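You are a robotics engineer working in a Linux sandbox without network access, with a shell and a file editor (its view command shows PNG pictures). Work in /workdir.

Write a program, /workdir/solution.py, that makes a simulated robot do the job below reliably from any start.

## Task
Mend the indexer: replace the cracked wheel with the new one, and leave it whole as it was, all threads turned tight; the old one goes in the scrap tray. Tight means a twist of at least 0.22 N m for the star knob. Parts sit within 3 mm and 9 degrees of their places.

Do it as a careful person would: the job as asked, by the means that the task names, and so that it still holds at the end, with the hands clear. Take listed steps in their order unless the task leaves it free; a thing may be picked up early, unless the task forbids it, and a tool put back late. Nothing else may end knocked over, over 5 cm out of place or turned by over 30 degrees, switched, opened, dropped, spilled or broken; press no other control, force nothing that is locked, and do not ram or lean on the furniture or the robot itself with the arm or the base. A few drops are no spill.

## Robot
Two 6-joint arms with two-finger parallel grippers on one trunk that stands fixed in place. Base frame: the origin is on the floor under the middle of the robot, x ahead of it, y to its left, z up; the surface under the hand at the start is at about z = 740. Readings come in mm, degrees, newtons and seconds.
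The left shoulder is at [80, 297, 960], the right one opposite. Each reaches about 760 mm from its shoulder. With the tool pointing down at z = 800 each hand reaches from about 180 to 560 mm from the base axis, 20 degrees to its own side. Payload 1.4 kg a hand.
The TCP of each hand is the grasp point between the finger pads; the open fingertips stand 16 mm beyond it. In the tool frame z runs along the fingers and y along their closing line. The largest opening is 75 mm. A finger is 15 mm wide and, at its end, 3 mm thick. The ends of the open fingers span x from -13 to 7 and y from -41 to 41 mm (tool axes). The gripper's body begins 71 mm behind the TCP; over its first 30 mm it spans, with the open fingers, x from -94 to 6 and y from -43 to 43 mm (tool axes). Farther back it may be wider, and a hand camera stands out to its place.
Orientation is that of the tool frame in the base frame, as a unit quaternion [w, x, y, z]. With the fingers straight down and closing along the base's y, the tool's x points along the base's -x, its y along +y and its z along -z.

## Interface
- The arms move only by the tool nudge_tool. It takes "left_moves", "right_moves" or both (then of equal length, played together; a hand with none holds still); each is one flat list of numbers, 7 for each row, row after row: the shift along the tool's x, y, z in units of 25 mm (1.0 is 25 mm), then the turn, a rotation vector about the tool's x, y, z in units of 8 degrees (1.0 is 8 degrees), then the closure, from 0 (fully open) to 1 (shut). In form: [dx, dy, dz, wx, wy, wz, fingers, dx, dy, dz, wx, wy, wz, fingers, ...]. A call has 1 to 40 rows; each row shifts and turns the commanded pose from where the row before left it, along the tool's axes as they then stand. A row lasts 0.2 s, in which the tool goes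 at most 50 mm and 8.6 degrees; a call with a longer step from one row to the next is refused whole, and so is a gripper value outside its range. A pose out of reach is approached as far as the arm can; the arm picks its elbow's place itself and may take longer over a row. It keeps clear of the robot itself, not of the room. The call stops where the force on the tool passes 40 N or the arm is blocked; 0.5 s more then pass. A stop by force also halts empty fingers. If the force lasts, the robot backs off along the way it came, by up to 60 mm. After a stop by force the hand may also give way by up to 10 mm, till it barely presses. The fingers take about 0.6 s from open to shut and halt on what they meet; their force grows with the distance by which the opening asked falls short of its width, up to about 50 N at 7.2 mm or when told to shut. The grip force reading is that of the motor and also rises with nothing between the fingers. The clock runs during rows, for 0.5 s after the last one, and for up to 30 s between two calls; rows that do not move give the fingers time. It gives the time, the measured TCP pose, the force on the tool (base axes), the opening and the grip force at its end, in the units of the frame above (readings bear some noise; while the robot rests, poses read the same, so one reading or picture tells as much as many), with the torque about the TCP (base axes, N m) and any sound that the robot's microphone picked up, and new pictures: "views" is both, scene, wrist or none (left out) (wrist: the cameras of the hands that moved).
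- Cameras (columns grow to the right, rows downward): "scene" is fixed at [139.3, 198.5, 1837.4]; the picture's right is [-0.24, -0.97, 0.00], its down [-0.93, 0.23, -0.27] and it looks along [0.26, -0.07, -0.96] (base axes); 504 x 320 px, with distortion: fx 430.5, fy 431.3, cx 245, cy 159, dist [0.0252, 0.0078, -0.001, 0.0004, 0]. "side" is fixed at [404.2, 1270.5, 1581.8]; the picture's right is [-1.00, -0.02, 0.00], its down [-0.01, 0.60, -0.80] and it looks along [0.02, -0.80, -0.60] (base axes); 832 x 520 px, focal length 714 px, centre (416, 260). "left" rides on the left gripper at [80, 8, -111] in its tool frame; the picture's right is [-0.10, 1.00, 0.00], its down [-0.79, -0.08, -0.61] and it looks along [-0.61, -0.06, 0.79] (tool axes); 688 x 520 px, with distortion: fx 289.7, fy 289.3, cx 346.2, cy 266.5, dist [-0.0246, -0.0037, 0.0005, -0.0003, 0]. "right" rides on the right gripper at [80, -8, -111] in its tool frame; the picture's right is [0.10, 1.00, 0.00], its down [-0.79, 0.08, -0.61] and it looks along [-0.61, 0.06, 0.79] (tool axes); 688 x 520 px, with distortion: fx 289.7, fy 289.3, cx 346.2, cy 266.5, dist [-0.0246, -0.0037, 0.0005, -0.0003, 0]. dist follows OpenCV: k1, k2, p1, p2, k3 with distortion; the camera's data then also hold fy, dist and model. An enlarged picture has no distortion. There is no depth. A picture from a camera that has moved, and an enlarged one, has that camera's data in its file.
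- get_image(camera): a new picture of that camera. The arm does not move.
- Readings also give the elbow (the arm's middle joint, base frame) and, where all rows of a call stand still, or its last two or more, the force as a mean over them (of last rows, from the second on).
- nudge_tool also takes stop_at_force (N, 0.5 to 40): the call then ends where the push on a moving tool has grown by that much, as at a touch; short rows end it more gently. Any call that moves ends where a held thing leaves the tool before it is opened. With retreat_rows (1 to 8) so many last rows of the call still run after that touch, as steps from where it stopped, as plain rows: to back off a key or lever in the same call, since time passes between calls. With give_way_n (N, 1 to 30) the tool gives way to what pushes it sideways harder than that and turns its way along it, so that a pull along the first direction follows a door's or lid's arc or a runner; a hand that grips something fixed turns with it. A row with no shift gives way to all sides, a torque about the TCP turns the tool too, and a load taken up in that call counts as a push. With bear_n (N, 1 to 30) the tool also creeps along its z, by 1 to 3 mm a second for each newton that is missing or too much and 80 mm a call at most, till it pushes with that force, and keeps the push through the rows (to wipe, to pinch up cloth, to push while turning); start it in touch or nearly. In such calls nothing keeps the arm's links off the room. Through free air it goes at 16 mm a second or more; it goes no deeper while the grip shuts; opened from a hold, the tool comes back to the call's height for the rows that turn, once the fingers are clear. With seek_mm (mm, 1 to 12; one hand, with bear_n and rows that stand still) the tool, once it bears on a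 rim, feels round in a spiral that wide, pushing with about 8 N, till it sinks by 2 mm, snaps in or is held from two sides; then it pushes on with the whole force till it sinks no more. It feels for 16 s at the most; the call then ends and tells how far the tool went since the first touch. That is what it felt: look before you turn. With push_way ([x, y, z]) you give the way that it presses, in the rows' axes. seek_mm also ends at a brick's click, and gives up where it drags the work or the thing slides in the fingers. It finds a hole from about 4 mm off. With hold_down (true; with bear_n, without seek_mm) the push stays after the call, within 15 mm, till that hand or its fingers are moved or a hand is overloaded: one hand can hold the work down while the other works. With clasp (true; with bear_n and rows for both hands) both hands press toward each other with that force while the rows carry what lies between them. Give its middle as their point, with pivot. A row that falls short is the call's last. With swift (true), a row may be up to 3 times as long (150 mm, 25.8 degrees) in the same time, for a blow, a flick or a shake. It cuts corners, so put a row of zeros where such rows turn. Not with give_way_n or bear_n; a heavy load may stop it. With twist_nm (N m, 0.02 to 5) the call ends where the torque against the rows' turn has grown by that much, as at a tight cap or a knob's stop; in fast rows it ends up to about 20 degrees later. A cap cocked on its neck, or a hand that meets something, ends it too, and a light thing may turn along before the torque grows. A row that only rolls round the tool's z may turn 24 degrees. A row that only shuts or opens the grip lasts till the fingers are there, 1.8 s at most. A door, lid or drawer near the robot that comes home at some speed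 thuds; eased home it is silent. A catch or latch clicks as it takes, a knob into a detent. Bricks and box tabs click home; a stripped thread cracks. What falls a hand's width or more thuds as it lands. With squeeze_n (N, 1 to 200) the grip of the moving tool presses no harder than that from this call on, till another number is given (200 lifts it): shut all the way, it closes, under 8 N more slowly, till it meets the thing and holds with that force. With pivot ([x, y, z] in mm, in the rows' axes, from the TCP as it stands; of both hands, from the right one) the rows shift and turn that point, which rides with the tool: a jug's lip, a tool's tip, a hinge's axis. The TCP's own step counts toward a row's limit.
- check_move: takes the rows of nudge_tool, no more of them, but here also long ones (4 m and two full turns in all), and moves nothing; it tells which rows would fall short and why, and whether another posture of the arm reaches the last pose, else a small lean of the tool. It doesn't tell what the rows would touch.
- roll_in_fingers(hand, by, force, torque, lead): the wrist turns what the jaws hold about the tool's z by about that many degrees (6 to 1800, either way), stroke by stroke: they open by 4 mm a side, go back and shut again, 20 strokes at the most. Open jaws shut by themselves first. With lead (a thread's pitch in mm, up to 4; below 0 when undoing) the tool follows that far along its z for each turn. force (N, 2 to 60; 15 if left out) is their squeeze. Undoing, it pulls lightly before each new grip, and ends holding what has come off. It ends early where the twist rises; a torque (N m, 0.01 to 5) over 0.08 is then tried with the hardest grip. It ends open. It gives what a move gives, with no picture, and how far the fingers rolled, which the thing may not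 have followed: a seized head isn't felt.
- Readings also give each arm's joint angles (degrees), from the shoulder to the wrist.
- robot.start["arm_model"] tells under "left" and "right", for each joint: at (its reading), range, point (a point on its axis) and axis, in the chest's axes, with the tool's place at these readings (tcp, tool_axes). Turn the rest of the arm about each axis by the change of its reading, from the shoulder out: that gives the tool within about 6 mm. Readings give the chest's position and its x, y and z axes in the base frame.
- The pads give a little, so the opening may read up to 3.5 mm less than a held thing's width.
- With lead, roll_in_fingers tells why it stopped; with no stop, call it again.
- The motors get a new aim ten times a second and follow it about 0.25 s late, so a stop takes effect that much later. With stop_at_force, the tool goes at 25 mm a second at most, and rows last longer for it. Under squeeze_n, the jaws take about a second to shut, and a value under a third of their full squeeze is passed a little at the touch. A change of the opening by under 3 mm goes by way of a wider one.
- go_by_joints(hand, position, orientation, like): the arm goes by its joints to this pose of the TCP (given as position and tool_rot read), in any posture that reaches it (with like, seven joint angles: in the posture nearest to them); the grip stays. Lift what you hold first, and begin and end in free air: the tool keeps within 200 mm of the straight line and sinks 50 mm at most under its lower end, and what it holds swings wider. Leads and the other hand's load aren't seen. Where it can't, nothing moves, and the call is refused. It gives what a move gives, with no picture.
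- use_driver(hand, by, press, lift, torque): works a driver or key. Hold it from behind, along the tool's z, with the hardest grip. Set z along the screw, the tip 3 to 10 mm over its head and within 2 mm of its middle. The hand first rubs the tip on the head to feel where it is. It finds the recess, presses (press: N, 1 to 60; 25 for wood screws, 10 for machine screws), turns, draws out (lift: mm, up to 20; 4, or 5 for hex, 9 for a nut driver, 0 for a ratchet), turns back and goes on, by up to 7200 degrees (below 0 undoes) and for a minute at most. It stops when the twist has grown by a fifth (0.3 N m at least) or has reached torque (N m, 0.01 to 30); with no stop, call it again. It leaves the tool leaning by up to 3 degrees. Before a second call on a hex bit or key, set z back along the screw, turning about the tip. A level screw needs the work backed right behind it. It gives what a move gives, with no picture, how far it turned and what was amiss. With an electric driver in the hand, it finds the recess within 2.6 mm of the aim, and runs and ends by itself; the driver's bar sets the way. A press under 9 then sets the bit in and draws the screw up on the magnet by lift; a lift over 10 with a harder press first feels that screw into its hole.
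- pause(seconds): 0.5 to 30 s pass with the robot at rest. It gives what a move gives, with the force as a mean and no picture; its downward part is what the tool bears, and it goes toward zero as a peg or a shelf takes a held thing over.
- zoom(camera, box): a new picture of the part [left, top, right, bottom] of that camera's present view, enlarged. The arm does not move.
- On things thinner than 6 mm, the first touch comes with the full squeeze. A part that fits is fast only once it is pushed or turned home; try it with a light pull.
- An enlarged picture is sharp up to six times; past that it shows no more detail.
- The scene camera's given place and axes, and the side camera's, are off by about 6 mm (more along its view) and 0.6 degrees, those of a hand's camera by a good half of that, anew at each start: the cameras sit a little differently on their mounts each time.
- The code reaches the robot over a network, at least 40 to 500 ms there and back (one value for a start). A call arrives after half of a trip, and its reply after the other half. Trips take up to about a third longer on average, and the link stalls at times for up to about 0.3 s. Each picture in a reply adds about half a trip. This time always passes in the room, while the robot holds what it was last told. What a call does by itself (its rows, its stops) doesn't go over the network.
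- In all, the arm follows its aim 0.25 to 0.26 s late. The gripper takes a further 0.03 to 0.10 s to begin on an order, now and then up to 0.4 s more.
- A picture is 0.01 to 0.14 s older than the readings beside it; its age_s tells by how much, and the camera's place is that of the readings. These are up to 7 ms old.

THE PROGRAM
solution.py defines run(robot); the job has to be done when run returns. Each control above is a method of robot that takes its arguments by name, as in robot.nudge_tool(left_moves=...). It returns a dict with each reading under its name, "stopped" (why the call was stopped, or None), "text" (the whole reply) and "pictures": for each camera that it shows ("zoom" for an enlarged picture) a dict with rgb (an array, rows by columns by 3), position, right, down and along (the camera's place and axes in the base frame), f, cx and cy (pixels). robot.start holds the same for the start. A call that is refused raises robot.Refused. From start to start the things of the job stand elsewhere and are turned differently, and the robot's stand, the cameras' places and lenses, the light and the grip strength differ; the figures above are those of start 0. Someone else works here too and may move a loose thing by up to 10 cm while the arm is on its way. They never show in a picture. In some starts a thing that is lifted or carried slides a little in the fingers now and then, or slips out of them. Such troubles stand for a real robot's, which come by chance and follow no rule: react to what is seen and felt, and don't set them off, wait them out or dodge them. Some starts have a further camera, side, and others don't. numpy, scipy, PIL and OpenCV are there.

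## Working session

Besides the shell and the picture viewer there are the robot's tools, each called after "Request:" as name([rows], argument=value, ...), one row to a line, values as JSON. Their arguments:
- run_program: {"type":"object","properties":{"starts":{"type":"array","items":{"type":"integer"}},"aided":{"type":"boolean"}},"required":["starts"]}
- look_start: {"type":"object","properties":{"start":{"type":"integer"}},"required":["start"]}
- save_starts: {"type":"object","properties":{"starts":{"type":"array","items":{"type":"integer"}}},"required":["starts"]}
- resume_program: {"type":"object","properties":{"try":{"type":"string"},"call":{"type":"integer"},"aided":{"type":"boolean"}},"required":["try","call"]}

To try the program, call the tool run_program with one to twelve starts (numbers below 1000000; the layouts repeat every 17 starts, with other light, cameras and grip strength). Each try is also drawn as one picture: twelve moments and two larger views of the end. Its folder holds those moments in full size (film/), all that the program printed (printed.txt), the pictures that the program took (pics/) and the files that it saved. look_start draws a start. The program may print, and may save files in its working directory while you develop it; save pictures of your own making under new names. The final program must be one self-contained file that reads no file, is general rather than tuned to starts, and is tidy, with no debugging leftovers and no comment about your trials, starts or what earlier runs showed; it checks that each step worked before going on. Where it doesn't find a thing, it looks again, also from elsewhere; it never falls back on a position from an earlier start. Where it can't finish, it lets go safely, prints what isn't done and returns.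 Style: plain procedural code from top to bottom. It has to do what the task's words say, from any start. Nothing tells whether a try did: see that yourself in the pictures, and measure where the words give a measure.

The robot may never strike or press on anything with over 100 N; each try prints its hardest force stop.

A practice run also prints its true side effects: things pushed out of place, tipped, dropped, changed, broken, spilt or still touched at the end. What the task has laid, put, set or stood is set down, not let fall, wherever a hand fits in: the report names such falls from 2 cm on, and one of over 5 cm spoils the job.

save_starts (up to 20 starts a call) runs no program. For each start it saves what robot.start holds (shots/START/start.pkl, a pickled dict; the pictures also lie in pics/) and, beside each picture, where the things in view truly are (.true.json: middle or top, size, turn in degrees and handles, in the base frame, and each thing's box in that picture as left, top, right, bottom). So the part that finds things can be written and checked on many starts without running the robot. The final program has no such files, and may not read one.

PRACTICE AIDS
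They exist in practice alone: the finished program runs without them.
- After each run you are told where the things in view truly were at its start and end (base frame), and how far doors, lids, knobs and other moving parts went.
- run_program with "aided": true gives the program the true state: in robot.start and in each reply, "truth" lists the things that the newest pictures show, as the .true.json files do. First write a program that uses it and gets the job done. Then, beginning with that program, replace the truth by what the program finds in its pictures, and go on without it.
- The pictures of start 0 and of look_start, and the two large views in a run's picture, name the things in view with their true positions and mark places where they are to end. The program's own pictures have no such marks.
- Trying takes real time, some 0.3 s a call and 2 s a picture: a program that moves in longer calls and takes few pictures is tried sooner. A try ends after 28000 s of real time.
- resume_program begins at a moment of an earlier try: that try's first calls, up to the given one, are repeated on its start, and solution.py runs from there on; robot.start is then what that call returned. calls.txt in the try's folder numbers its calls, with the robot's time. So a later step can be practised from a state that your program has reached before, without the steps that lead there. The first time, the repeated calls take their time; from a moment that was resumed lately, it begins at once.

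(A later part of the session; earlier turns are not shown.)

```bash
cd /workdir; ls; ls runs; cat src/a_head.py src/b_shapes.py src/c_arm.py
```

```text
__pycache__
dev
pics
runs
shots
solution.py
src
start0
002_start16
003_start2
004_start0
005_start0
006_start0
006_start13
006_start5
007_start0
007_start5
008_start0
009_start0
010_start0
"""Mend the indexer: take the stack off the shaft, scrap the cracked wheel, build it up again.

Lengths are in mm and angles in degrees. A pose is a 4 x 4 matrix. A part's origin is the
middle of its underside. The arms read some degrees wrong, so every look through a hand's
camera fits edge models of the things in view and corrects that arm's calibration too.
"""
from types import SimpleNamespace as Record

import cv2
import numpy as np
from numpy.linalg import inv, norm
from scipy.spatial.transform import Rotation

TABLE = 740.0


class Trouble(Exception):
    """A step did not work."""


# ---------------------------------------------------------------- poses

def frame(place=(0, 0, 0), turn=(0, 0, 0)):
    pose = np.eye(4)
    pose[:3, :3] = cv2.Rodrigues(np.radians(np.array(turn, float)))[0]
    pose[:3, 3] = place
    return pose


def upright(x, y, z, yaw=0.0):
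    return frame((x, y, z), (0, 0, yaw))


def raised(pose, height):
    return frame((0, 0, height)) @ pose


def turn_of(matrix):
    return Rotation.from_matrix(matrix[:3, :3]).as_rotvec(degrees=True)


def yaw_of(pose):
    return np.degrees(np.arctan2(pose[1, 0], pose[0, 0]))


def tilt_of(pose):
    return np.degrees(np.arccos(np.clip(pose[2, 2], -1, 1)))


def wrap(angle, period=360.0):
    return (angle + period / 2) % period - period / 2


def carry(pose, points):
    return np.asarray(points, float) @ pose[:3, :3].T + pose[:3, 3]


def difference(goal, pose):
    """Shift and turn from pose to goal, in base axes."""
    return np.r_[goal[:3, 3] - pose[:3, 3], turn_of(goal[:3, :3] @ pose[:3, :3].T)]


def displaced(pose, change):
    moved = frame(turn=change[3:]) @ pose
    moved[:3, 3] = pose[:3, 3] + change[:3]
    return moved


def pointing_down(place, yaw, lean=0.0):
    """Tool pose whose camera looks toward yaw, the fingers leaning that way by lean."""
    return frame(place, (0, 0, yaw)) @ frame(turn=(0, 180 - lean, 0))


# ---------------------------------------------------------------- shapes

def arc(radius, start=0.0, end=360.0, count=36, centre=(0, 0)):
    angle = np.radians(np.linspace(start, end, count, endpoint=False))
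    return radius * np.c_[np.cos(angle), np.sin(angle)] + centre


def polyline(corners, spacing):
    corners = np.array(corners, float)
    return np.vstack([np.linspace(a, b, max(2, round(norm(b - a) / spacing)), endpoint=False)
                      for a, b in zip(corners, corners[1:])])


def rectangle(width, depth, centre=(0, 0), spacing=8.0):
    corners = np.array([[1, -1], [1, 1], [-1, 1], [-1, -1], [1, -1]]) * [width / 2, depth / 2]
    return polyline(corners + centre, spacing)


def fourfold(quarter):
    return np.vstack([quarter @ upright(0, 0, 0, 90 * k)[:2, :2].T for k in range(4)])


def edges_of(outline, *heights):
    """Edge samples [x, y, z, direction] along a closed outline at each height."""
    ahead = np.roll(outline, -1, 0)
    along = (ahead - outline) / norm(ahead - outline, axis=1, keepdims=True)
    ones = np.ones(len(outline))
    return np.vstack([np.c_[(outline + ahead) / 2, z * ones, along, 0 * ones] for z in heights])


def edge_between(a, b, count):
    a, b = np.array(a, float), np.array(b, float)
    share = (np.arange(count)[:, None] + 0.5) / count
    return np.c_[a + (b - a) * share, np.tile((b - a) / norm(b - a), (count, 1))]


def prism(outline, bottom, top, hole=None):
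    """An upright solid that can hide edges, with its plan drawn at 4 cells a mm."""
    corner = outline.min(0) - 1
    plan = np.zeros(((outline.max(0) + 1 - corner) * 4).astype(int)[::-1], np.uint8)
    for line, value in ((outline, 1), (hole, 0)):
        if line is not None:
            cv2.fillPoly(plan, [np.round((line - corner) * 4).astype(np.int32)], value)
    return Record(plan=cv2.erode(plan, np.ones((4, 4), np.uint8)), corner=corner,
                  bottom=bottom, top=top, outline=outline)


def shape_of(layers, hole, height, period, marks=()):
    """A part of layers (outline, bottom, top) with a hole; it looks the same every period degrees."""
    edges = [edges_of(*layer) for layer in layers] + [edges_of(hole, height), *marks]
    return Record(edges=np.vstack(edges), solids=[prism(*layer, hole) for layer in layers],
                  height=height, period=period,
                  radius=max(norm(layer[0], axis=1).max() for layer in layers))


def base_shape():
    plate, sensor = rectangle(190, 150), rectangle(24, 14, (0, 66), 4)
    gearbox = rectangle(66, 66)
    screws = [edges_of(arc(4.5, count=10, centre=(x, y)), 14.5) for x in (-84, 84) for y in (-64, 64)]
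    solids = [prism(plate, 0, 12), prism(gearbox, 12, 46), prism(rectangle(66, 30, (58, 0)), 14, 44),
              prism(sensor, 98, 110), prism(arc(4, centre=(0, 66)), 12, 98),
              prism(rectangle(12, 12), 46, 106), prism(arc(4), 106, 133)]
    edges = [edges_of(plate, 12), edges_of(sensor, 110), *screws]
    return Record(edges=np.vstack(edges), solids=solids, height=133.0, period=360.0, radius=121.0)


def finger_shape(gap):
    edges = []
    for side in (1, -1):
        for a, b, count in (((6.5, 2.6, 10.6), (6.5, 6.6, -11.4), 12), ((6.5, 8.2, -16.4), (6.5, 16.7, -36.4), 8),
                            ((6.5, 0.4, 12.9), (6.5, 1.4, 12.9), 4), ((-10.6, 0, 9.6), (-28.6, 0, -16.4), 12)):
            ends = (np.array([a, b]) + [0, gap / 2, 0]) * [1, side, 1]
            edges.append(edge_between(*ends, count))
    return Record(edges=np.vstack(edges), solids=[])


SQUARE_HOLE = rectangle(13, 13, spacing=3)
WHEEL_OUTLINE = fourfold(np.vstack([arc(19.5, 279.8, 80.2, 14, (45, 0)), arc(52, 21.7, 68.3, 10)]))
CAM_OUTLINE = fourfold(np.vstack([polyline([(14.6, -6.5), (24, -6.5), (24, 6.5), (14.6, 6.5)], 3),
                                  arc(16, 24, 66, 3)]))
KNOB_OUTLINE = arc(1, count=60) * (19.6 + 1.15 * np.cos(np.radians(np.arange(60) * 36)))[:, None]

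BASE = base_shape()
WHEEL = shape_of([(WHEEL_OUTLINE, 0, 7), (arc(16), 7, 19)], SQUARE_HOLE, 19, 90)
SPACER = shape_of([(arc(14.5), 0, 12)], arc(10, count=24), 12, 0)
CAM = shape_of([(CAM_OUTLINE, 0, 10)], SQUARE_HOLE, 10, 90)
WASHER = shape_of([(arc(16), 0, 8)], arc(5, count=18), 8, 0)
KNOB = shape_of([(arc(9), 0, 4), (KNOB_OUTLINE, 4, 18)], arc(4.7, count=18), 19, 60,
                [edges_of(arc(8.6, count=24), 19)])


# ---------------------------------------------------------------- arms

REAL_JOINTS = [0, 1, 3, 4, 5, 6]
JOINT_FRICTION = np.array([0.3, 1.15, 0.7, 0.45, 0.55, 0.6])
JOINT_RESOLUTION = np.array([0.08, 0.15, 0.12, 0.12, 0.12, 0.25])
CAMERA_MOUNTS = {"left": frame((80.3, 8.1, -111), (-28.45, -31.39, 91.75)),
                 "right": frame((80.3, -8.0, -111.2), (-30.55, -27.74, 81.09))}
# A calibration is: six joint offsets, a shift of the stand, shift and turn of the camera's mount.
CALIBRATION_SPREAD = np.array([1, 1.5, 1.5, 2.5, 2.5, 2.5, 2, 2, 2, 3, 3, 4, 0.4, 0.4, 0.4])
FULL_GAP = 75.0


def make_hand(robot, name):
    model, chest = robot.start["arm_model"][name], np.array(robot.start["chest position"])
    hand = Record(robot=robot, name=name, closure=0.0, load=None, friction=JOINT_FRICTION.copy(),
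                  zero=np.array(model["at"])[REAL_JOINTS], limits=np.array(model["range"])[REAL_JOINTS],
                  points=np.array(model["point"])[REAL_JOINTS] + chest, axes=np.array(model["axis"])[REAL_JOINTS],
                  home=frame(model["tcp"] + chest, turn_of(np.array(model["tool_axes"]).T)),
                  calibration=np.zeros(15), doubt=np.diag(CALIBRATION_SPREAD ** 2))
    hand.joints = hand.zero
    take_reading(hand, robot.start)
    hand.aim = hand.joints
    return hand


def forward(hand, joints):
    """Tool pose of the arm model, and how it changes with each joint."""
    pose, axes, points = np.eye(4), [], []
    for axis, point, angle in zip(hand.axes, hand.points, joints - hand.zero):
        axes.append(pose[:3, :3] @ axis)
        points.append(carry(pose, point))
        swing = frame(turn=axis * angle)
        swing[:3, 3] = point - swing[:3, :3] @ point
        pose = pose @ swing
    pose = pose @ hand.home
    return pose, np.c_[np.radians(np.cross(axes, pose[:3, 3] - points)), axes].T


def inverse(hand, goal, joints):
    """Joints of the arm model for a tool pose, and whether they reach it."""
    for _ in range(40):
        pose, jacobian = forward(hand, joints)
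        miss = difference(goal, pose)
        if norm(miss) < 0.005:
            return joints, True
        step = np.linalg.solve(jacobian.T @ jacobian + 1e-4 * np.eye(6), jacobian.T @ miss)
        joints = joints + step * min(1, 20 / abs(step).max())
    return joints, False


def tool_pose(hand, calibration=None):
    """Where the tool truly is."""
    calibration = hand.calibration if calibration is None else calibration
    return frame(calibration[6:9]) @ forward(hand, hand.joints + calibration[:6])[0]


def mount_pose(hand, calibration=None):
    calibration = hand.calibration if calibration is None else calibration
    return displaced(CAMERA_MOUNTS[hand.name], calibration[9:])


def camera_pose(hand):
    return tool_pose(hand) @ mount_pose(hand)


def joints_for(hand, goal, near=None):
    """Joint readings that put the tool truly at goal, or None if it is out of reach."""
    if near is None:
        bearing = np.degrees(np.arctan2(*(goal[1::-1, 3] - hand.points[0, 1::-1])))
        roll = wrap(yaw_of(goal @ frame(turn=(0, 180, 0))) - bearing)
        near = np.array([bearing * hand.axes[0, 2], 30, 90, 55, 90, roll * hand.axes[5, 2]])
    offsets = hand.calibration[:6]
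    joints, reached = inverse(hand, frame(-hand.calibration[6:9]) @ goal, near + offsets)
    joints = joints - offsets
    return joints if reached and joint_room(hand, joints) > 0 else None


def joint_room(hand, joints):
    """Degrees left to the nearest joint limit; a stretched elbow counts as a limit."""
    return min((joints - hand.limits[:, 0] - [1, 1, 20, 1, 1, 1]).min(), (hand.limits[:, 1] - 1 - joints).min())


def take_reading(hand, reply):
    w, x, y, z = reply[hand.name + "_tool_rot"]
    pose = frame(reply[hand.name + "_position"], Rotation.from_quat([x, y, z, w]).as_rotvec(degrees=True))
    joints = inverse(hand, pose, np.array(reply[hand.name + "_joint angles"])[REAL_JOINTS])[0]
    travel = min(abs(joints - hand.joints).max(), 40)
    drift = np.r_[np.full(6, 0.04 + 0.005 * travel), np.full(3, 0.15 + 0.02 * travel), np.zeros(6)]
    hand.doubt = hand.doubt + np.diag(drift ** 2) * 0.3
    hand.joints, hand.gap, hand.reply = joints, reply[hand.name + "_finger_gap"], reply
    return reply


def send(hand, aims, **options):
    """Command a list of joint aims, one row each, and return the last reply."""
    rows, pose, scale = [], forward(hand, hand.aim)[0], 3 if options.get("swift") else 1
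    for aim in aims:
        start, change = pose, difference(forward(hand, aim)[0], pose)
        count = int(max(norm(change[:3]) / 48, norm(change[3:]) / 8.3) / scale) + 1
        for k in range(1, count + 1):
            ahead = displaced(start, change * k / count)
            step = inv(pose) @ ahead
            rows.append(np.round([*step[:3, 3] / 25, *turn_of(step) / 8, hand.closure], 5))
            pose = ahead
    for first in range(0, len(rows), 40):
        moves = {hand.name + "_moves": np.ravel(rows[first:first + 40]).tolist()}
        reply = take_reading(hand, hand.robot.nudge_tool(**moves, **options))
        if reply["stopped"]:
            hand.aim = hand.joints
            return reply
    hand.aim = aims[-1]
    return reply


def follow(hand, path, free=True, **options):
    """Run along joint readings, leading each joint by its friction; in free air, learn from the miss."""
    aims, way, anchor, before = [], np.zeros(6), hand.joints, hand.joints
    for joints in [*path, path[-1]]:
        moving = abs(joints - anchor) > JOINT_RESOLUTION
        way, anchor = np.where(moving, np.sign(joints - anchor), way), np.where(moving, joints, anchor)
        aims.append(joints + way * hand.friction)
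    reply = send(hand, aims, **options)
    if free and not reply["stopped"]:
        short = np.clip(path[-1] - hand.joints, -2, 2) * abs(way)
        hand.aim = hand.aim - np.where(abs(path[-1] - before) > 3, 0.7, 0.45) * short
        hand.friction = np.clip(hand.friction + 0.15 * way * short, 0.6 * JOINT_FRICTION, 1.6 * JOINT_FRICTION)
    return reply


def path_through(hand, goals, step=30.0, turn=7.0):
    """Joint readings along straight lines through tool poses, with a soft start and end."""
    poses = [tool_pose(hand), *goals]
    changes = [difference(b, a) for a, b in zip(poses, goals)]
    marks = np.cumsum([0] + [max(norm(c[:3]) / step, norm(c[3:]) / turn, 1e-6) for c in changes])
    count = int(marks[-1] * 1.15) + 1
    path = [hand.joints]
    for k in np.arange(1, count + 1) / count:
        at = marks[-1] * (k - np.sin(2 * np.pi * k) * min(0.1, 0.4 / count))
        leg = min(np.searchsorted(marks, at), len(goals)) - 1
        pose = displaced(poses[leg], changes[leg] * (at - marks[leg]) / (marks[leg + 1] - marks[leg]))
        joints = joints_for(hand, pose, path[-1])
        if joints is None:
            raise Trouble(f"the {hand.name} hand cannot reach {pose[:3, 3].round()}")
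        path.append(joints)
    return path[1:]


def move(hand, *goals, step=30.0, turn=7.0, free=True, **options):
    if turn > 8:
        options["swift"] = True
    return follow(hand, path_through(hand, goals, step, turn), free, **options)


def settle(hand, goal, across=1.0, upright_by=1.5, tries=6):
    """Correct the tool's pose in free air until it is close to goal."""
    for attempt in range(tries + 1):
        miss = difference(goal, tool_pose(hand))
        close = norm(miss[:2]) < across and abs(miss[2]) < upright_by and norm(miss[3:]) < 0.8
        if close or attempt == tries:
            return close
        move(hand, goal, step=8)


def set_gap(hand, gap, **options):
    hand.closure = float(np.clip(1 - gap / FULL_GAP, 0, 1))
    return send(hand, [hand.aim], **options)
```

```bash
cd /workdir; cat src/d_fit.py; cat dev/hooks.py dev/common.py dev/e7.py dev/mk.sh
```

```text
# ---------------------------------------------------------------- fitting edge models to pictures

def project(picture, points):
    """Pixels of points given in the camera's frame."""
    depth = np.maximum(points[..., 2], 1.0)
    x, y = points[..., 0] / depth, points[..., 1] / depth
    if picture.get("dist") is not None:
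        k1, k2, p1, p2, k3 = picture["dist"]
        r2 = np.minimum(x * x + y * y, 3.0)
        gain = 1 + r2 * (k1 + r2 * (k2 + r2 * k3))
        x, y = x * gain + 2 * p1 * x * y + p2 * (r2 + 2 * x * x), y * gain + p1 * (r2 + 2 * y * y) + 2 * p2 * x * y
    return np.stack([picture["cx"] - 0.5 + picture["f"] * x,
                     picture["cy"] - 0.5 + picture.get("fy", picture["f"]) * y], -1)


def sample(image, pixels):
    pixels = pixels.astype(np.float32)
    return cv2.remap(image, pixels[..., 0], pixels[..., 1], cv2.INTER_LINEAR, borderMode=cv2.BORDER_REPLICATE)


def prepared(hand, picture):
    """The picture with smoothed tones, and a mask of what the hand itself covers."""
    picture = dict(picture)
    picture["tones"] = cv2.GaussianBlur(16 * np.sqrt(picture["rgb"].astype(np.float32)), (0, 0), 0.8)
    covered = np.zeros(picture["rgb"].shape[:2], np.uint8)
    tip, knee, root = (-4, 3.5, 14), (-33, 8.5, -14), (-85, 29, -62)
    blocks = [[(x, y, z) for x in (-95, 10) for y in (-66, 66) for z in (-58, -100)]]
    for side in (1, -1):
        for levels in ((tip, knee), (knee, root)):
            blocks.append([(x, side * (hand.gap / 2 + y), z) for back, thick, z in levels
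                           for x in (back, 7.5) for y in (-1, thick)])
    for block in blocks:
        corners = project(picture, carry(inv(mount_pose(hand)), block))
        cv2.fillConvexPoly(covered, cv2.convexHull(np.clip(corners, -9999, 9999).astype(np.int32)), 1)
    picture["covered"] = covered
    return picture


def photograph(hand):
    return prepared(hand, hand.robot.get_image(camera=hand.name)["pictures"][hand.name])


def enlarge(hand, points):
    """An enlarged picture that holds these points."""
    whole = hand.robot.start["pictures"][hand.name]
    size = np.array(whole["rgb"].shape[1::-1], float)
    pixels = np.clip(project(whole, carry(inv(camera_pose(hand)), points)), 0, size)
    half = size / 2 * np.clip((np.ptp(pixels, axis=0) / size).max(), 0.2, 0.98)
    middle = np.clip((pixels.min(0) + pixels.max(0)) / 2, half + 0.5, size - half - 0.5)
    reply = hand.robot.zoom(camera=hand.name, box=[*(middle - half).tolist(), *(middle + half).tolist()])
    return prepared(hand, reply["pictures"]["zoom"])


def hidden_by(solid, points, eye):
    rays = eye - points
    span = np.c_[solid.bottom + 0.4 - points[:, 2], solid.top - 0.4 - points[:, 2]] / (rays[:, 2:] + 1e-9)
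    span = np.sort(np.clip(span, 0, 1), 1)
    along = span[:, :1] + np.diff(span) * np.linspace(0, 1, 10)
    cells = np.round((points[:, None, :2] + along[..., None] * rays[:, None, :2] - solid.corner) * 4)
    cells = np.clip(cells, 0, np.array(solid.plan.shape[::-1]) - 1).astype(int)
    return solid.plan[cells[..., 1], cells[..., 0]].any(1) & (span[:, 1] > span[:, 0])


def in_camera(hand, things, calibration=None):
    """Pose of each thing in the camera's frame; a held thing's own pose is in the tool's frame."""
    from_tool = inv(mount_pose(hand, calibration))
    from_base = from_tool @ inv(tool_pose(hand, calibration))
    return [(from_tool if thing.held else from_base) @ thing.pose for thing in things]


def visible_edges(picture, things, poses, index):
    """Edge samples of one thing that the picture should show."""
    edges = things[index].shape.edges
    points = carry(poses[index], edges[:, :3])
    pixels = np.round(project(picture, points)).astype(int)
    height, width = picture["rgb"].shape[:2]
    shown = (points[:, 2] > 25) & (pixels > 4).all(1) & (pixels < [width - 5, height - 5]).all(1)
    if things[index].shape.solids:
        shown[shown] = picture["covered"][pixels[shown, 1], pixels[shown, 0]] == 0
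        for thing, pose in zip(things, poses):
            back = inv(pose)
            for solid in thing.shape.solids:
                shown[shown] = ~hidden_by(solid, carry(back, points[shown]), back[:3, 3])
    return edges[shown]


def pixels_and_normals(picture, pose, edges):
    pixels = project(picture, carry(pose, edges[:, :3]))
    along = project(picture, carry(pose, edges[:, :3] + 0.1 * edges[:, 3:])) - pixels
    return pixels, along[..., ::-1] * [1, -1] / (norm(along, axis=-1, keepdims=True) + 1e-9)


def nearest_edge(picture, pixels, normals, reach):
    """Distance along each normal to the likeliest edge within reach, and that edge's contrast."""
    offsets = np.arange(-np.ceil(reach) - 1, np.ceil(reach) + 1.1, 0.5)
    line = pixels[:, None] + offsets[:, None] * normals[:, None]
    sideways = (normals[:, ::-1] * [1, -1])[:, None]
    profile = sum(sample(picture["tones"], line + k * sideways) for k in (-2, 0, 2)) / 3
    slope = norm(profile[:, 2:] - profile[:, :-2], axis=2)
    left, middle, right, offsets = slope[:, :-2], slope[:, 1:-1], slope[:, 2:], offsets[2:-2]
    peaks = middle * ((middle >= left) & (middle > right))
    best = (np.arange(len(pixels)), np.argmax(np.sqrt(peaks) * np.exp(-0.85 * (offsets / reach) ** 2), 1))
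    bend = np.minimum(left[best] - 2 * middle[best] + right[best], -1e-6)
    return offsets[best[1]] + np.clip(0.25 * (left[best] - right[best]) / bend, -0.5, 0.5), peaks[best]


def fit(hand, pictures, things, reaches=(3, 2, 1.2, 0.8)):
    """Adjust the hand's calibration and the things' poses, each within its spread, to the pictures.

    Each thing gets .match, the share of its visible edges that were found, and .seen, their number.
    """
    count = len(hand.calibration)
    first = [thing.pose for thing in things]
    spread = np.concatenate([thing.spread for thing in things]).astype(float)
    free = np.r_[np.ones(count, bool), spread > 0]
    prior = np.diag(np.r_[np.zeros(count), 1 / np.maximum(spread, 1e-3) ** 2])
    prior[:count, :count] = inv(hand.doubt)
    prior = prior[np.ix_(free, free)]
    change = np.zeros(len(free))

    def poses_at(values):
        for k, thing in enumerate(things):
            own = values[count + 6 * k:][:6]
            thing.pose = first[k] @ frame(own[:3], own[3:])
        return in_camera(hand, things, hand.calibration + values[:count])

    for reach in reaches:
        nudged = [poses_at(change + 0.01 * unit) for unit in np.eye(len(free))[free]]
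        poses = poses_at(change)
        misses, slopes, scales, owners, shown = [], [], [], [], np.zeros(len(things))
        for picture in pictures:
            for k, pose in enumerate(poses):
                edges = visible_edges(picture, things, poses, k)
                if len(edges) < 4:
                    continue
                per_mm = picture["f"] / carry(pose, edges[:, :3])[:, 2].mean()
                pixels, normals = pixels_and_normals(picture, pose, edges)
                miss, contrast = nearest_edge(picture, pixels, normals, max(2.5, reach * per_mm))
                slope = [((project(picture, carry(other[k], edges[:, :3])) - pixels) * normals).sum(1) / 0.01
                         for other in nudged]
                found = contrast > 2.5
                shown[k] += len(edges)
                misses.append(miss[found])
                slopes.append(np.transpose(slope)[found])
                scales.append(np.full(found.sum(), 0.35 + 0.2 * reach * per_mm))
                owners.append(np.full(found.sum(), k))
        if not misses:
            break
        miss, slope, scale, owner = (np.concatenate(v) for v in (misses, slopes, scales, owners))
        step = np.zeros(free.sum())
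        for widen in (3, 2, 1.4, 1, 1):
            weight = 1 / (1 + ((miss - slope @ step) / (widen * scale)) ** 2) ** 2 / (3 * scale) ** 2
            information = prior + slope.T @ (weight[:, None] * slope)
            step = np.linalg.solve(information, slope.T @ (weight * miss) - prior @ change[free])
        change[free] += step
    poses_at(change)
    for k, thing in enumerate(things):
        thing.seen = int((abs(miss - slope @ step) < 1.5 * scale)[owner == k].sum()) if misses else 0
        thing.match = thing.seen / max(shown[k], 1)
    if misses:
        hand.calibration = hand.calibration + change[:count]
        hand.doubt = inv(information)[:count, :count]


def edge_scores(picture, edges, poses, blur):
    """How well the edge samples lie on the picture's edges, for each of many poses in the camera."""
    tones = cv2.GaussianBlur(picture["tones"], (0, 0), max(0.5 * blur, 0.3))
    dx, dy = (cv2.Sobel(tones, cv2.CV_32F, *order) * (1 + 0.5 * blur) / 8 for order in ((1, 0), (0, 1)))
    tensor = np.dstack([(dx * dx).sum(2), (dx * dy).sum(2), (dy * dy).sum(2)])
    tensor = cv2.GaussianBlur(tensor, (0, 0), max(0.5 * blur, 0.3))
    pixels, normals = (np.array(v) for v in zip(*[pixels_and_normals(picture, pose, edges) for pose in poses]))
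    xx, xy, yy = np.moveaxis(sample(tensor, pixels), -1, 0)
    across = xx * normals[..., 0] ** 2 + 2 * xy * normals[..., 0] * normals[..., 1] + yy * normals[..., 1] ** 2
    sharp = np.sqrt(np.maximum(across, 0)) - np.sqrt(np.maximum(xx + yy - across, 0))
    return (sharp / (np.sqrt(xx + yy) + 4)).mean(1)


def scan(hand, picture, things, thing, changes, blur=1.0):
    """Give the thing the best of several trial changes of pose (blur: their spacing in mm)."""
    poses = in_camera(hand, things)
    index = [other is thing for other in things].index(True)
    edges = visible_edges(picture, things, poses, index)
    if len(edges) > 8:
        trials = [frame(change[:3], change[3:]) for change in changes]
        per_mm = picture["f"] / poses[index][2, 3]
        scores = edge_scores(picture, edges, [poses[index] @ trial for trial in trials], 0.5 * blur * per_mm)
        thing.pose = thing.pose @ trials[np.argmax(scores)]


def grid(*axes):
    return np.stack(np.meshgrid(*axes), -1).reshape(-1, len(axes))


def calibrate_camera(hand):
    """Find where the camera sits relative to the open fingers."""
    fingers = Record(shape=finger_shape(hand.gap), pose=np.eye(4), held=True, spread=np.zeros(6))
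    corners = grid([6.5], [-62, 62], [32, -40])
    picture = enlarge(hand, carry(tool_pose(hand), corners))
    scan(hand, picture, [fingers], fingers,
         grid([-4, -2, 0, 2, 4], np.arange(-9, 9.1, 1.5), np.arange(-14, 14.1, 2), [0], [0], [0]), 1.5)
    before = hand.calibration.copy(), hand.doubt
    hand.calibration[9:12] -= fingers.pose[:3, 3]
    fingers.pose = np.eye(4)
    fit(hand, [picture], [fingers], (2, 1.5, 1, 0.6))
    if fingers.match < 0.8:
        hand.calibration, hand.doubt = before
    return fingers.match >= 0.8


# ======== development hooks
import pickle, time as _time
from PIL import Image as _Image
np.set_printoptions(precision=2,suppress=True,linewidth=220)
_LOG=[]; _fit=fit; _N=[0]
def _overlay(hand,picture,things):
    im=picture['rgb'].copy(); poses=in_camera(hand,things)
    for k in range(len(things)):
        e=visible_edges(picture,things,poses,k)
        if len(e)<4: continue
        uv,n=pixels_and_normals(picture,poses[k],e); d,g=nearest_edge(picture,uv,n,3)
        for q,a,b in zip(uv,d,g): cv2.circle(im,tuple(int(t) for t in np.round(q*8)),8,(0,255,0) if abs(a)<1.2 and b>2.5 else (255,0,0),-1,cv2.LINE_AA,3)
    cs,_=cv2.findContours(picture['covered'],cv2.RETR_LIST,cv2.CHAIN_APPROX_SIMPLE); cv2.drawContours(im,cs,-1,(255,255,0),1)
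    return im
def fit(hand,pictures,things,*a,**k):
    pre=[t.pose for t in things]; cal0=hand.calibration.copy(); d0=hand.doubt; T0=tool_pose(hand)
    _fit(hand,pictures,things,*a,**k); _N[0]+=1
    print(f'fit{_N[0]} t={hand.reply["time_s"]}',hand.name,'dT',difference(tool_pose(hand),T0),' '.join(f'{getattr(t,"name","fingers")[:5]}:{t.match:.2f}/{t.seen}' for t in things if t.seen or t.held))
    _Image.fromarray(np.hstack([cv2.resize(_overlay(hand,p,things),(688,520)) for p in pictures])).save(f'fit{_N[0]:03d}.jpg',quality=88)
    pickle.dump(dict(hand={k:v for k,v in vars(hand).items() if k not in('robot','reply','load')},cal0=cal0,doubt0=d0,reading={k:v for k,v in hand.reply.items() if k!='pictures'},
        pictures=[{**{k:v for k,v in p.items() if k not in('tones','covered','rgb')},'png':cv2.imencode('.png',p['rgb'])[1]} for p in pictures],
        things=[dict(name=getattr(t,'name','fingers'),pre=p,pose=t.pose,held=t.held,spread=t.spread,match=t.match) for t,p in zip(things,pre)]),open(f'fit{_N[0]:03d}.pkl','wb'))
def p6(T): return np.r_[T[:3,3],yaw_of(T),tilt_of(T)]
def truth(r): return {t['name']:t for t in r['truth'] if 'centre' in t}
def tpose(t): return upright(t['centre'][0],t['centre'][1],t['foot_top_z'][0],t['yaw'])
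def show(tag,hand,goal=None):
    r=hand.reply;h=hand.name
    print(tag,r['time_s'],tool_pose(hand)[:3,3],'' if goal is None else difference(tool_pose(hand),goal),'F',r[h+'_ft_force'],r[h+'_ft_torque'],'gap',hand.gap,r[h+'_grip_force'],r['stopped'] or '')
def extra(r): return [l for l in r['text'].split('\n') if not l.startswith(('left_','right_','chest','time_s','left joints','right joints'))]
class Counted:
    def __init__(s,robot,n=0): s._r=robot; s.n=n; s.start=robot.start; s.Refused=robot.Refused
    def __getattr__(s,k):
        f=getattr(s._r,k)
        def g(**kw):
            r=f(**kw); s.n+=1; return r
        return g
def save_state(robot,tag,**st):
    hs=[v for v in st.values() if hasattr(v,'robot')]+[h for v in st.values() if isinstance(v,(list,tuple)) for h in v if hasattr(h,'robot')]
    for h in hs: h.robot=None
    pickle.dump((robot.n,robot.start,st),open(f'state_{tag}.pkl','wb')); print('STATE',tag,'call',robot.n)
    for h in hs: h.robot=robot
def load_state(robot,path):
    n,start,st=pickle.load(open(path,'rb')); R=Counted(robot,n); R.start=start
    for v in st.values():
        for h in (v if isinstance(v,(list,tuple)) else [v]):
            if hasattr(h,'robot'): h.robot=R
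    return R,st
def world(robot):
    T=truth(robot.start); base=Record(name='base',shape=BASE,pose=tpose(T['indexer base']),held=False,spread=np.zeros(6))
    P={}
    for n,s,z in [('cracked wheel',WHEEL,50),('wheel spacer',SPACER,69),('pocket wheel',WHEEL,81),('timing cam',CAM,100),('clamp washer',WASHER,110),('star knob',KNOB,118)]:
        P[n]=Record(name=n,shape=s,pose=raised(base.pose,z),held=False,spread=np.array([.3,.3,.3,0,0,1.5]),seat=z)
    return base,P
def first_fix(L,base,P):
    c=base.pose[:3,3]; yaw=yaw_of(base.pose)
    g=pointing_down(c+[0,0,200],yaw); move(L,raised(tool_pose(L),-20),g)
    print('cam',calibrate_camera(L),L.calibration)
    pic=photograph(L); th=[base,*P.values()]
    best=[]
    tr=grid(np.arange(-7,7.1,.7),np.arange(-7,7.1,.7)); poses=[]
    for a in tr:
        cal=L.calibration.copy(); cal[3:5]+=a; poses.append(in_camera(L,[base],cal)[0])
    e=np.vstack([BASE.edges,WHEEL.edges[96:192]+[0,0,81,0,0,0]]); L.calibration[3:5]+=tr[np.argmax(edge_scores(pic,e,poses,3))]
    fit(L,[pic],th,(6,4,3,2,1.2,.8)); print(L.calibration)
    return g
WID={'star knob':39,'clamp washer':32,'timing cam':48,'pocket wheel':32,'wheel spacer':29,'cracked wheel':32}
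TIP={'star knob':5,'clamp washer':2,'timing cam':1,'pocket wheel':9.5,'wheel spacer':3,'cracked wheel':9.5}
def around(part,r): return carry(part.pose if not part.held else _T@part.pose,grid([-r,r],[-r,r],[0,part.shape.height]))
def look_held(L,k,th):
    k.spread=np.array([1.5,1,1.5,2,2,4]); r=k.shape.radius+12
    fit(L,[enlarge(L,carry(tool_pose(L)@k.pose,grid([-r,r],[-r,r],[0,k.shape.height]))),photograph(L)],th); print('held',p6(tool_pose(L)@k.pose),'in tool',k.pose[:3,3])
def park(L,k,th,xy):
    T=tool_pose(L); k.held=True; k.pose=inv(T)@k.pose
    g=raised(T,890-(T@k.pose)[2,3]); move(L,g,step=8,free=False); show('lifted',L,g)
    look_held(L,k,th)
    yaw=yaw_of(g@frame(turn=(0,180,0))); b=np.degrees(np.arctan2(xy[1]-300,xy[0]-60))-50
    g=pointing_down([*xy,g[2,3]],b); h=T[2,3]-(T@k.pose)[2,3]; low=pointing_down([*xy,TABLE+h],b)
    move(L,g,raised(low,12)); look_held(L,k,th)
    move(L,raised(low,-6),step=5,free=False); show('set',L,low); print('bottom',(tool_pose(L)@k.pose)[2,3])
    send(L,[L.joints]); set_gap(L,WID[k.name]+18); T=tool_pose(L)@k.pose; k.held=False; k.pose=upright(*T[:2,3],TABLE,yaw_of(T)); k.spread=np.array([2,2,0,0,0,4])
    move(L,raised(low,35)); r=k.shape.radius+12
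    fit(L,[enlarge(L,around(k,r)),photograph(L)],th); print('parked',p6(k.pose)); k.spread=np.array([.3,.3,0,0,0,1])
    move(L,g)
def run(robot):
    robot=Counted(robot)
    L=make_hand(robot,'left'); base,P=world(robot); g=first_fix(L,base,P); th=[base,*P.values()]
    k=P['star knob']; yaw=yaw_of(base.pose); c=base.pose[:3,3]
    def at(z,yaw): return pointing_down(c+[0,0,z],yaw)
    bearing=np.degrees(np.arctan2(c[1]-300,c[0]-60)); y0=bearing-90; y0+=wrap(yaw-y0,60)
    g=at(160,y0); move(L,g); fit(L,[photograph(L)],th); set_gap(L,56)
    z=118+5+13; move(L,at(z,y0),step=8)
    for i in range(16):
        g=at(z,y0); set_gap(L,0,squeeze_n=30); show(f'grip{i}',L,g)
        z+=.62
        move(L,*[at(z,y0+60*j) for j in (1,2,3)],turn=18,free=False); show('turned',L,at(z,y0+180))
        if i>9:
            z1=tool_pose(L)[2,3]; move(L,raised(tool_pose(L),7),free=False); up=tool_pose(L)[2,3]-z1; print('up',up)
            if up>3: break
            send(L,[L.joints])
        set_gap(L,56)
        move(L,*[at(z,y0+60*j) for j in (2,1,0)],turn=20)
    T=tool_pose(L); k.pose=upright(*T[:3,3]-[0,0,18],yaw_of(T))
    save_state(robot,'off',L=L,base=base,P=P)
    park(L,k,th,(300,330))
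    for n,xy in [('clamp washer',(370,330)),('timing cam',(450,345)),('pocket wheel',(270,450)),('wheel spacer',(530,330)),('cracked wheel',(265,20))]:
        k=P[n]; g=at(k.seat+TIP[n]+13,yaw+(0 if n=='timing cam' else 15)); move(L,at(165,yaw+15),at(155,yaw+15)); set_gap(L,WID[n]+18)
        move(L,raised(g,15),step=12); fit(L,[enlarge(L,carry(base.pose,grid([-45,45],[-45,45],[60,140]))),photograph(L)],th)
        move(L,g,step=6); print(settle(L,g,1.3,1.2)); show(n,L,g); set_gap(L,0,squeeze_n=30); show('shut',L,g)
        park(L,k,th,xy)
    save_state(robot,'bare',L=L,base=base,P=P)
    for y,zz,lean in [(yaw,170,0),(yaw+70,170,0),(yaw+140,170,0),(yaw+180,165,0),(yaw+85,150,25)]:
        move(L,pointing_down(c+[0,0,zz],y,lean)); fit(L,[enlarge(L,carry(base.pose,grid([-25,25],[-25,25],[40,135]))),photograph(L)],th)
    g=pointing_down([330,270,770],0); move(L,at(170,0),raised(g,130),g); fit(L,[photograph(L)],th)
    for gap in (40,0):
        set_gap(L,gap); move(L,raised(g,-25),step=4,free=False); show('touch',L); fit(L,[photograph(L)],th); show('touch',L); move(L,g)
    move(L,raised(g,150))
#!/bin/bash
cd /workdir; cat src/[a-d]_*.py dev/hooks.py "$@" > solution.py; python3 -m py_compile solution.py
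```

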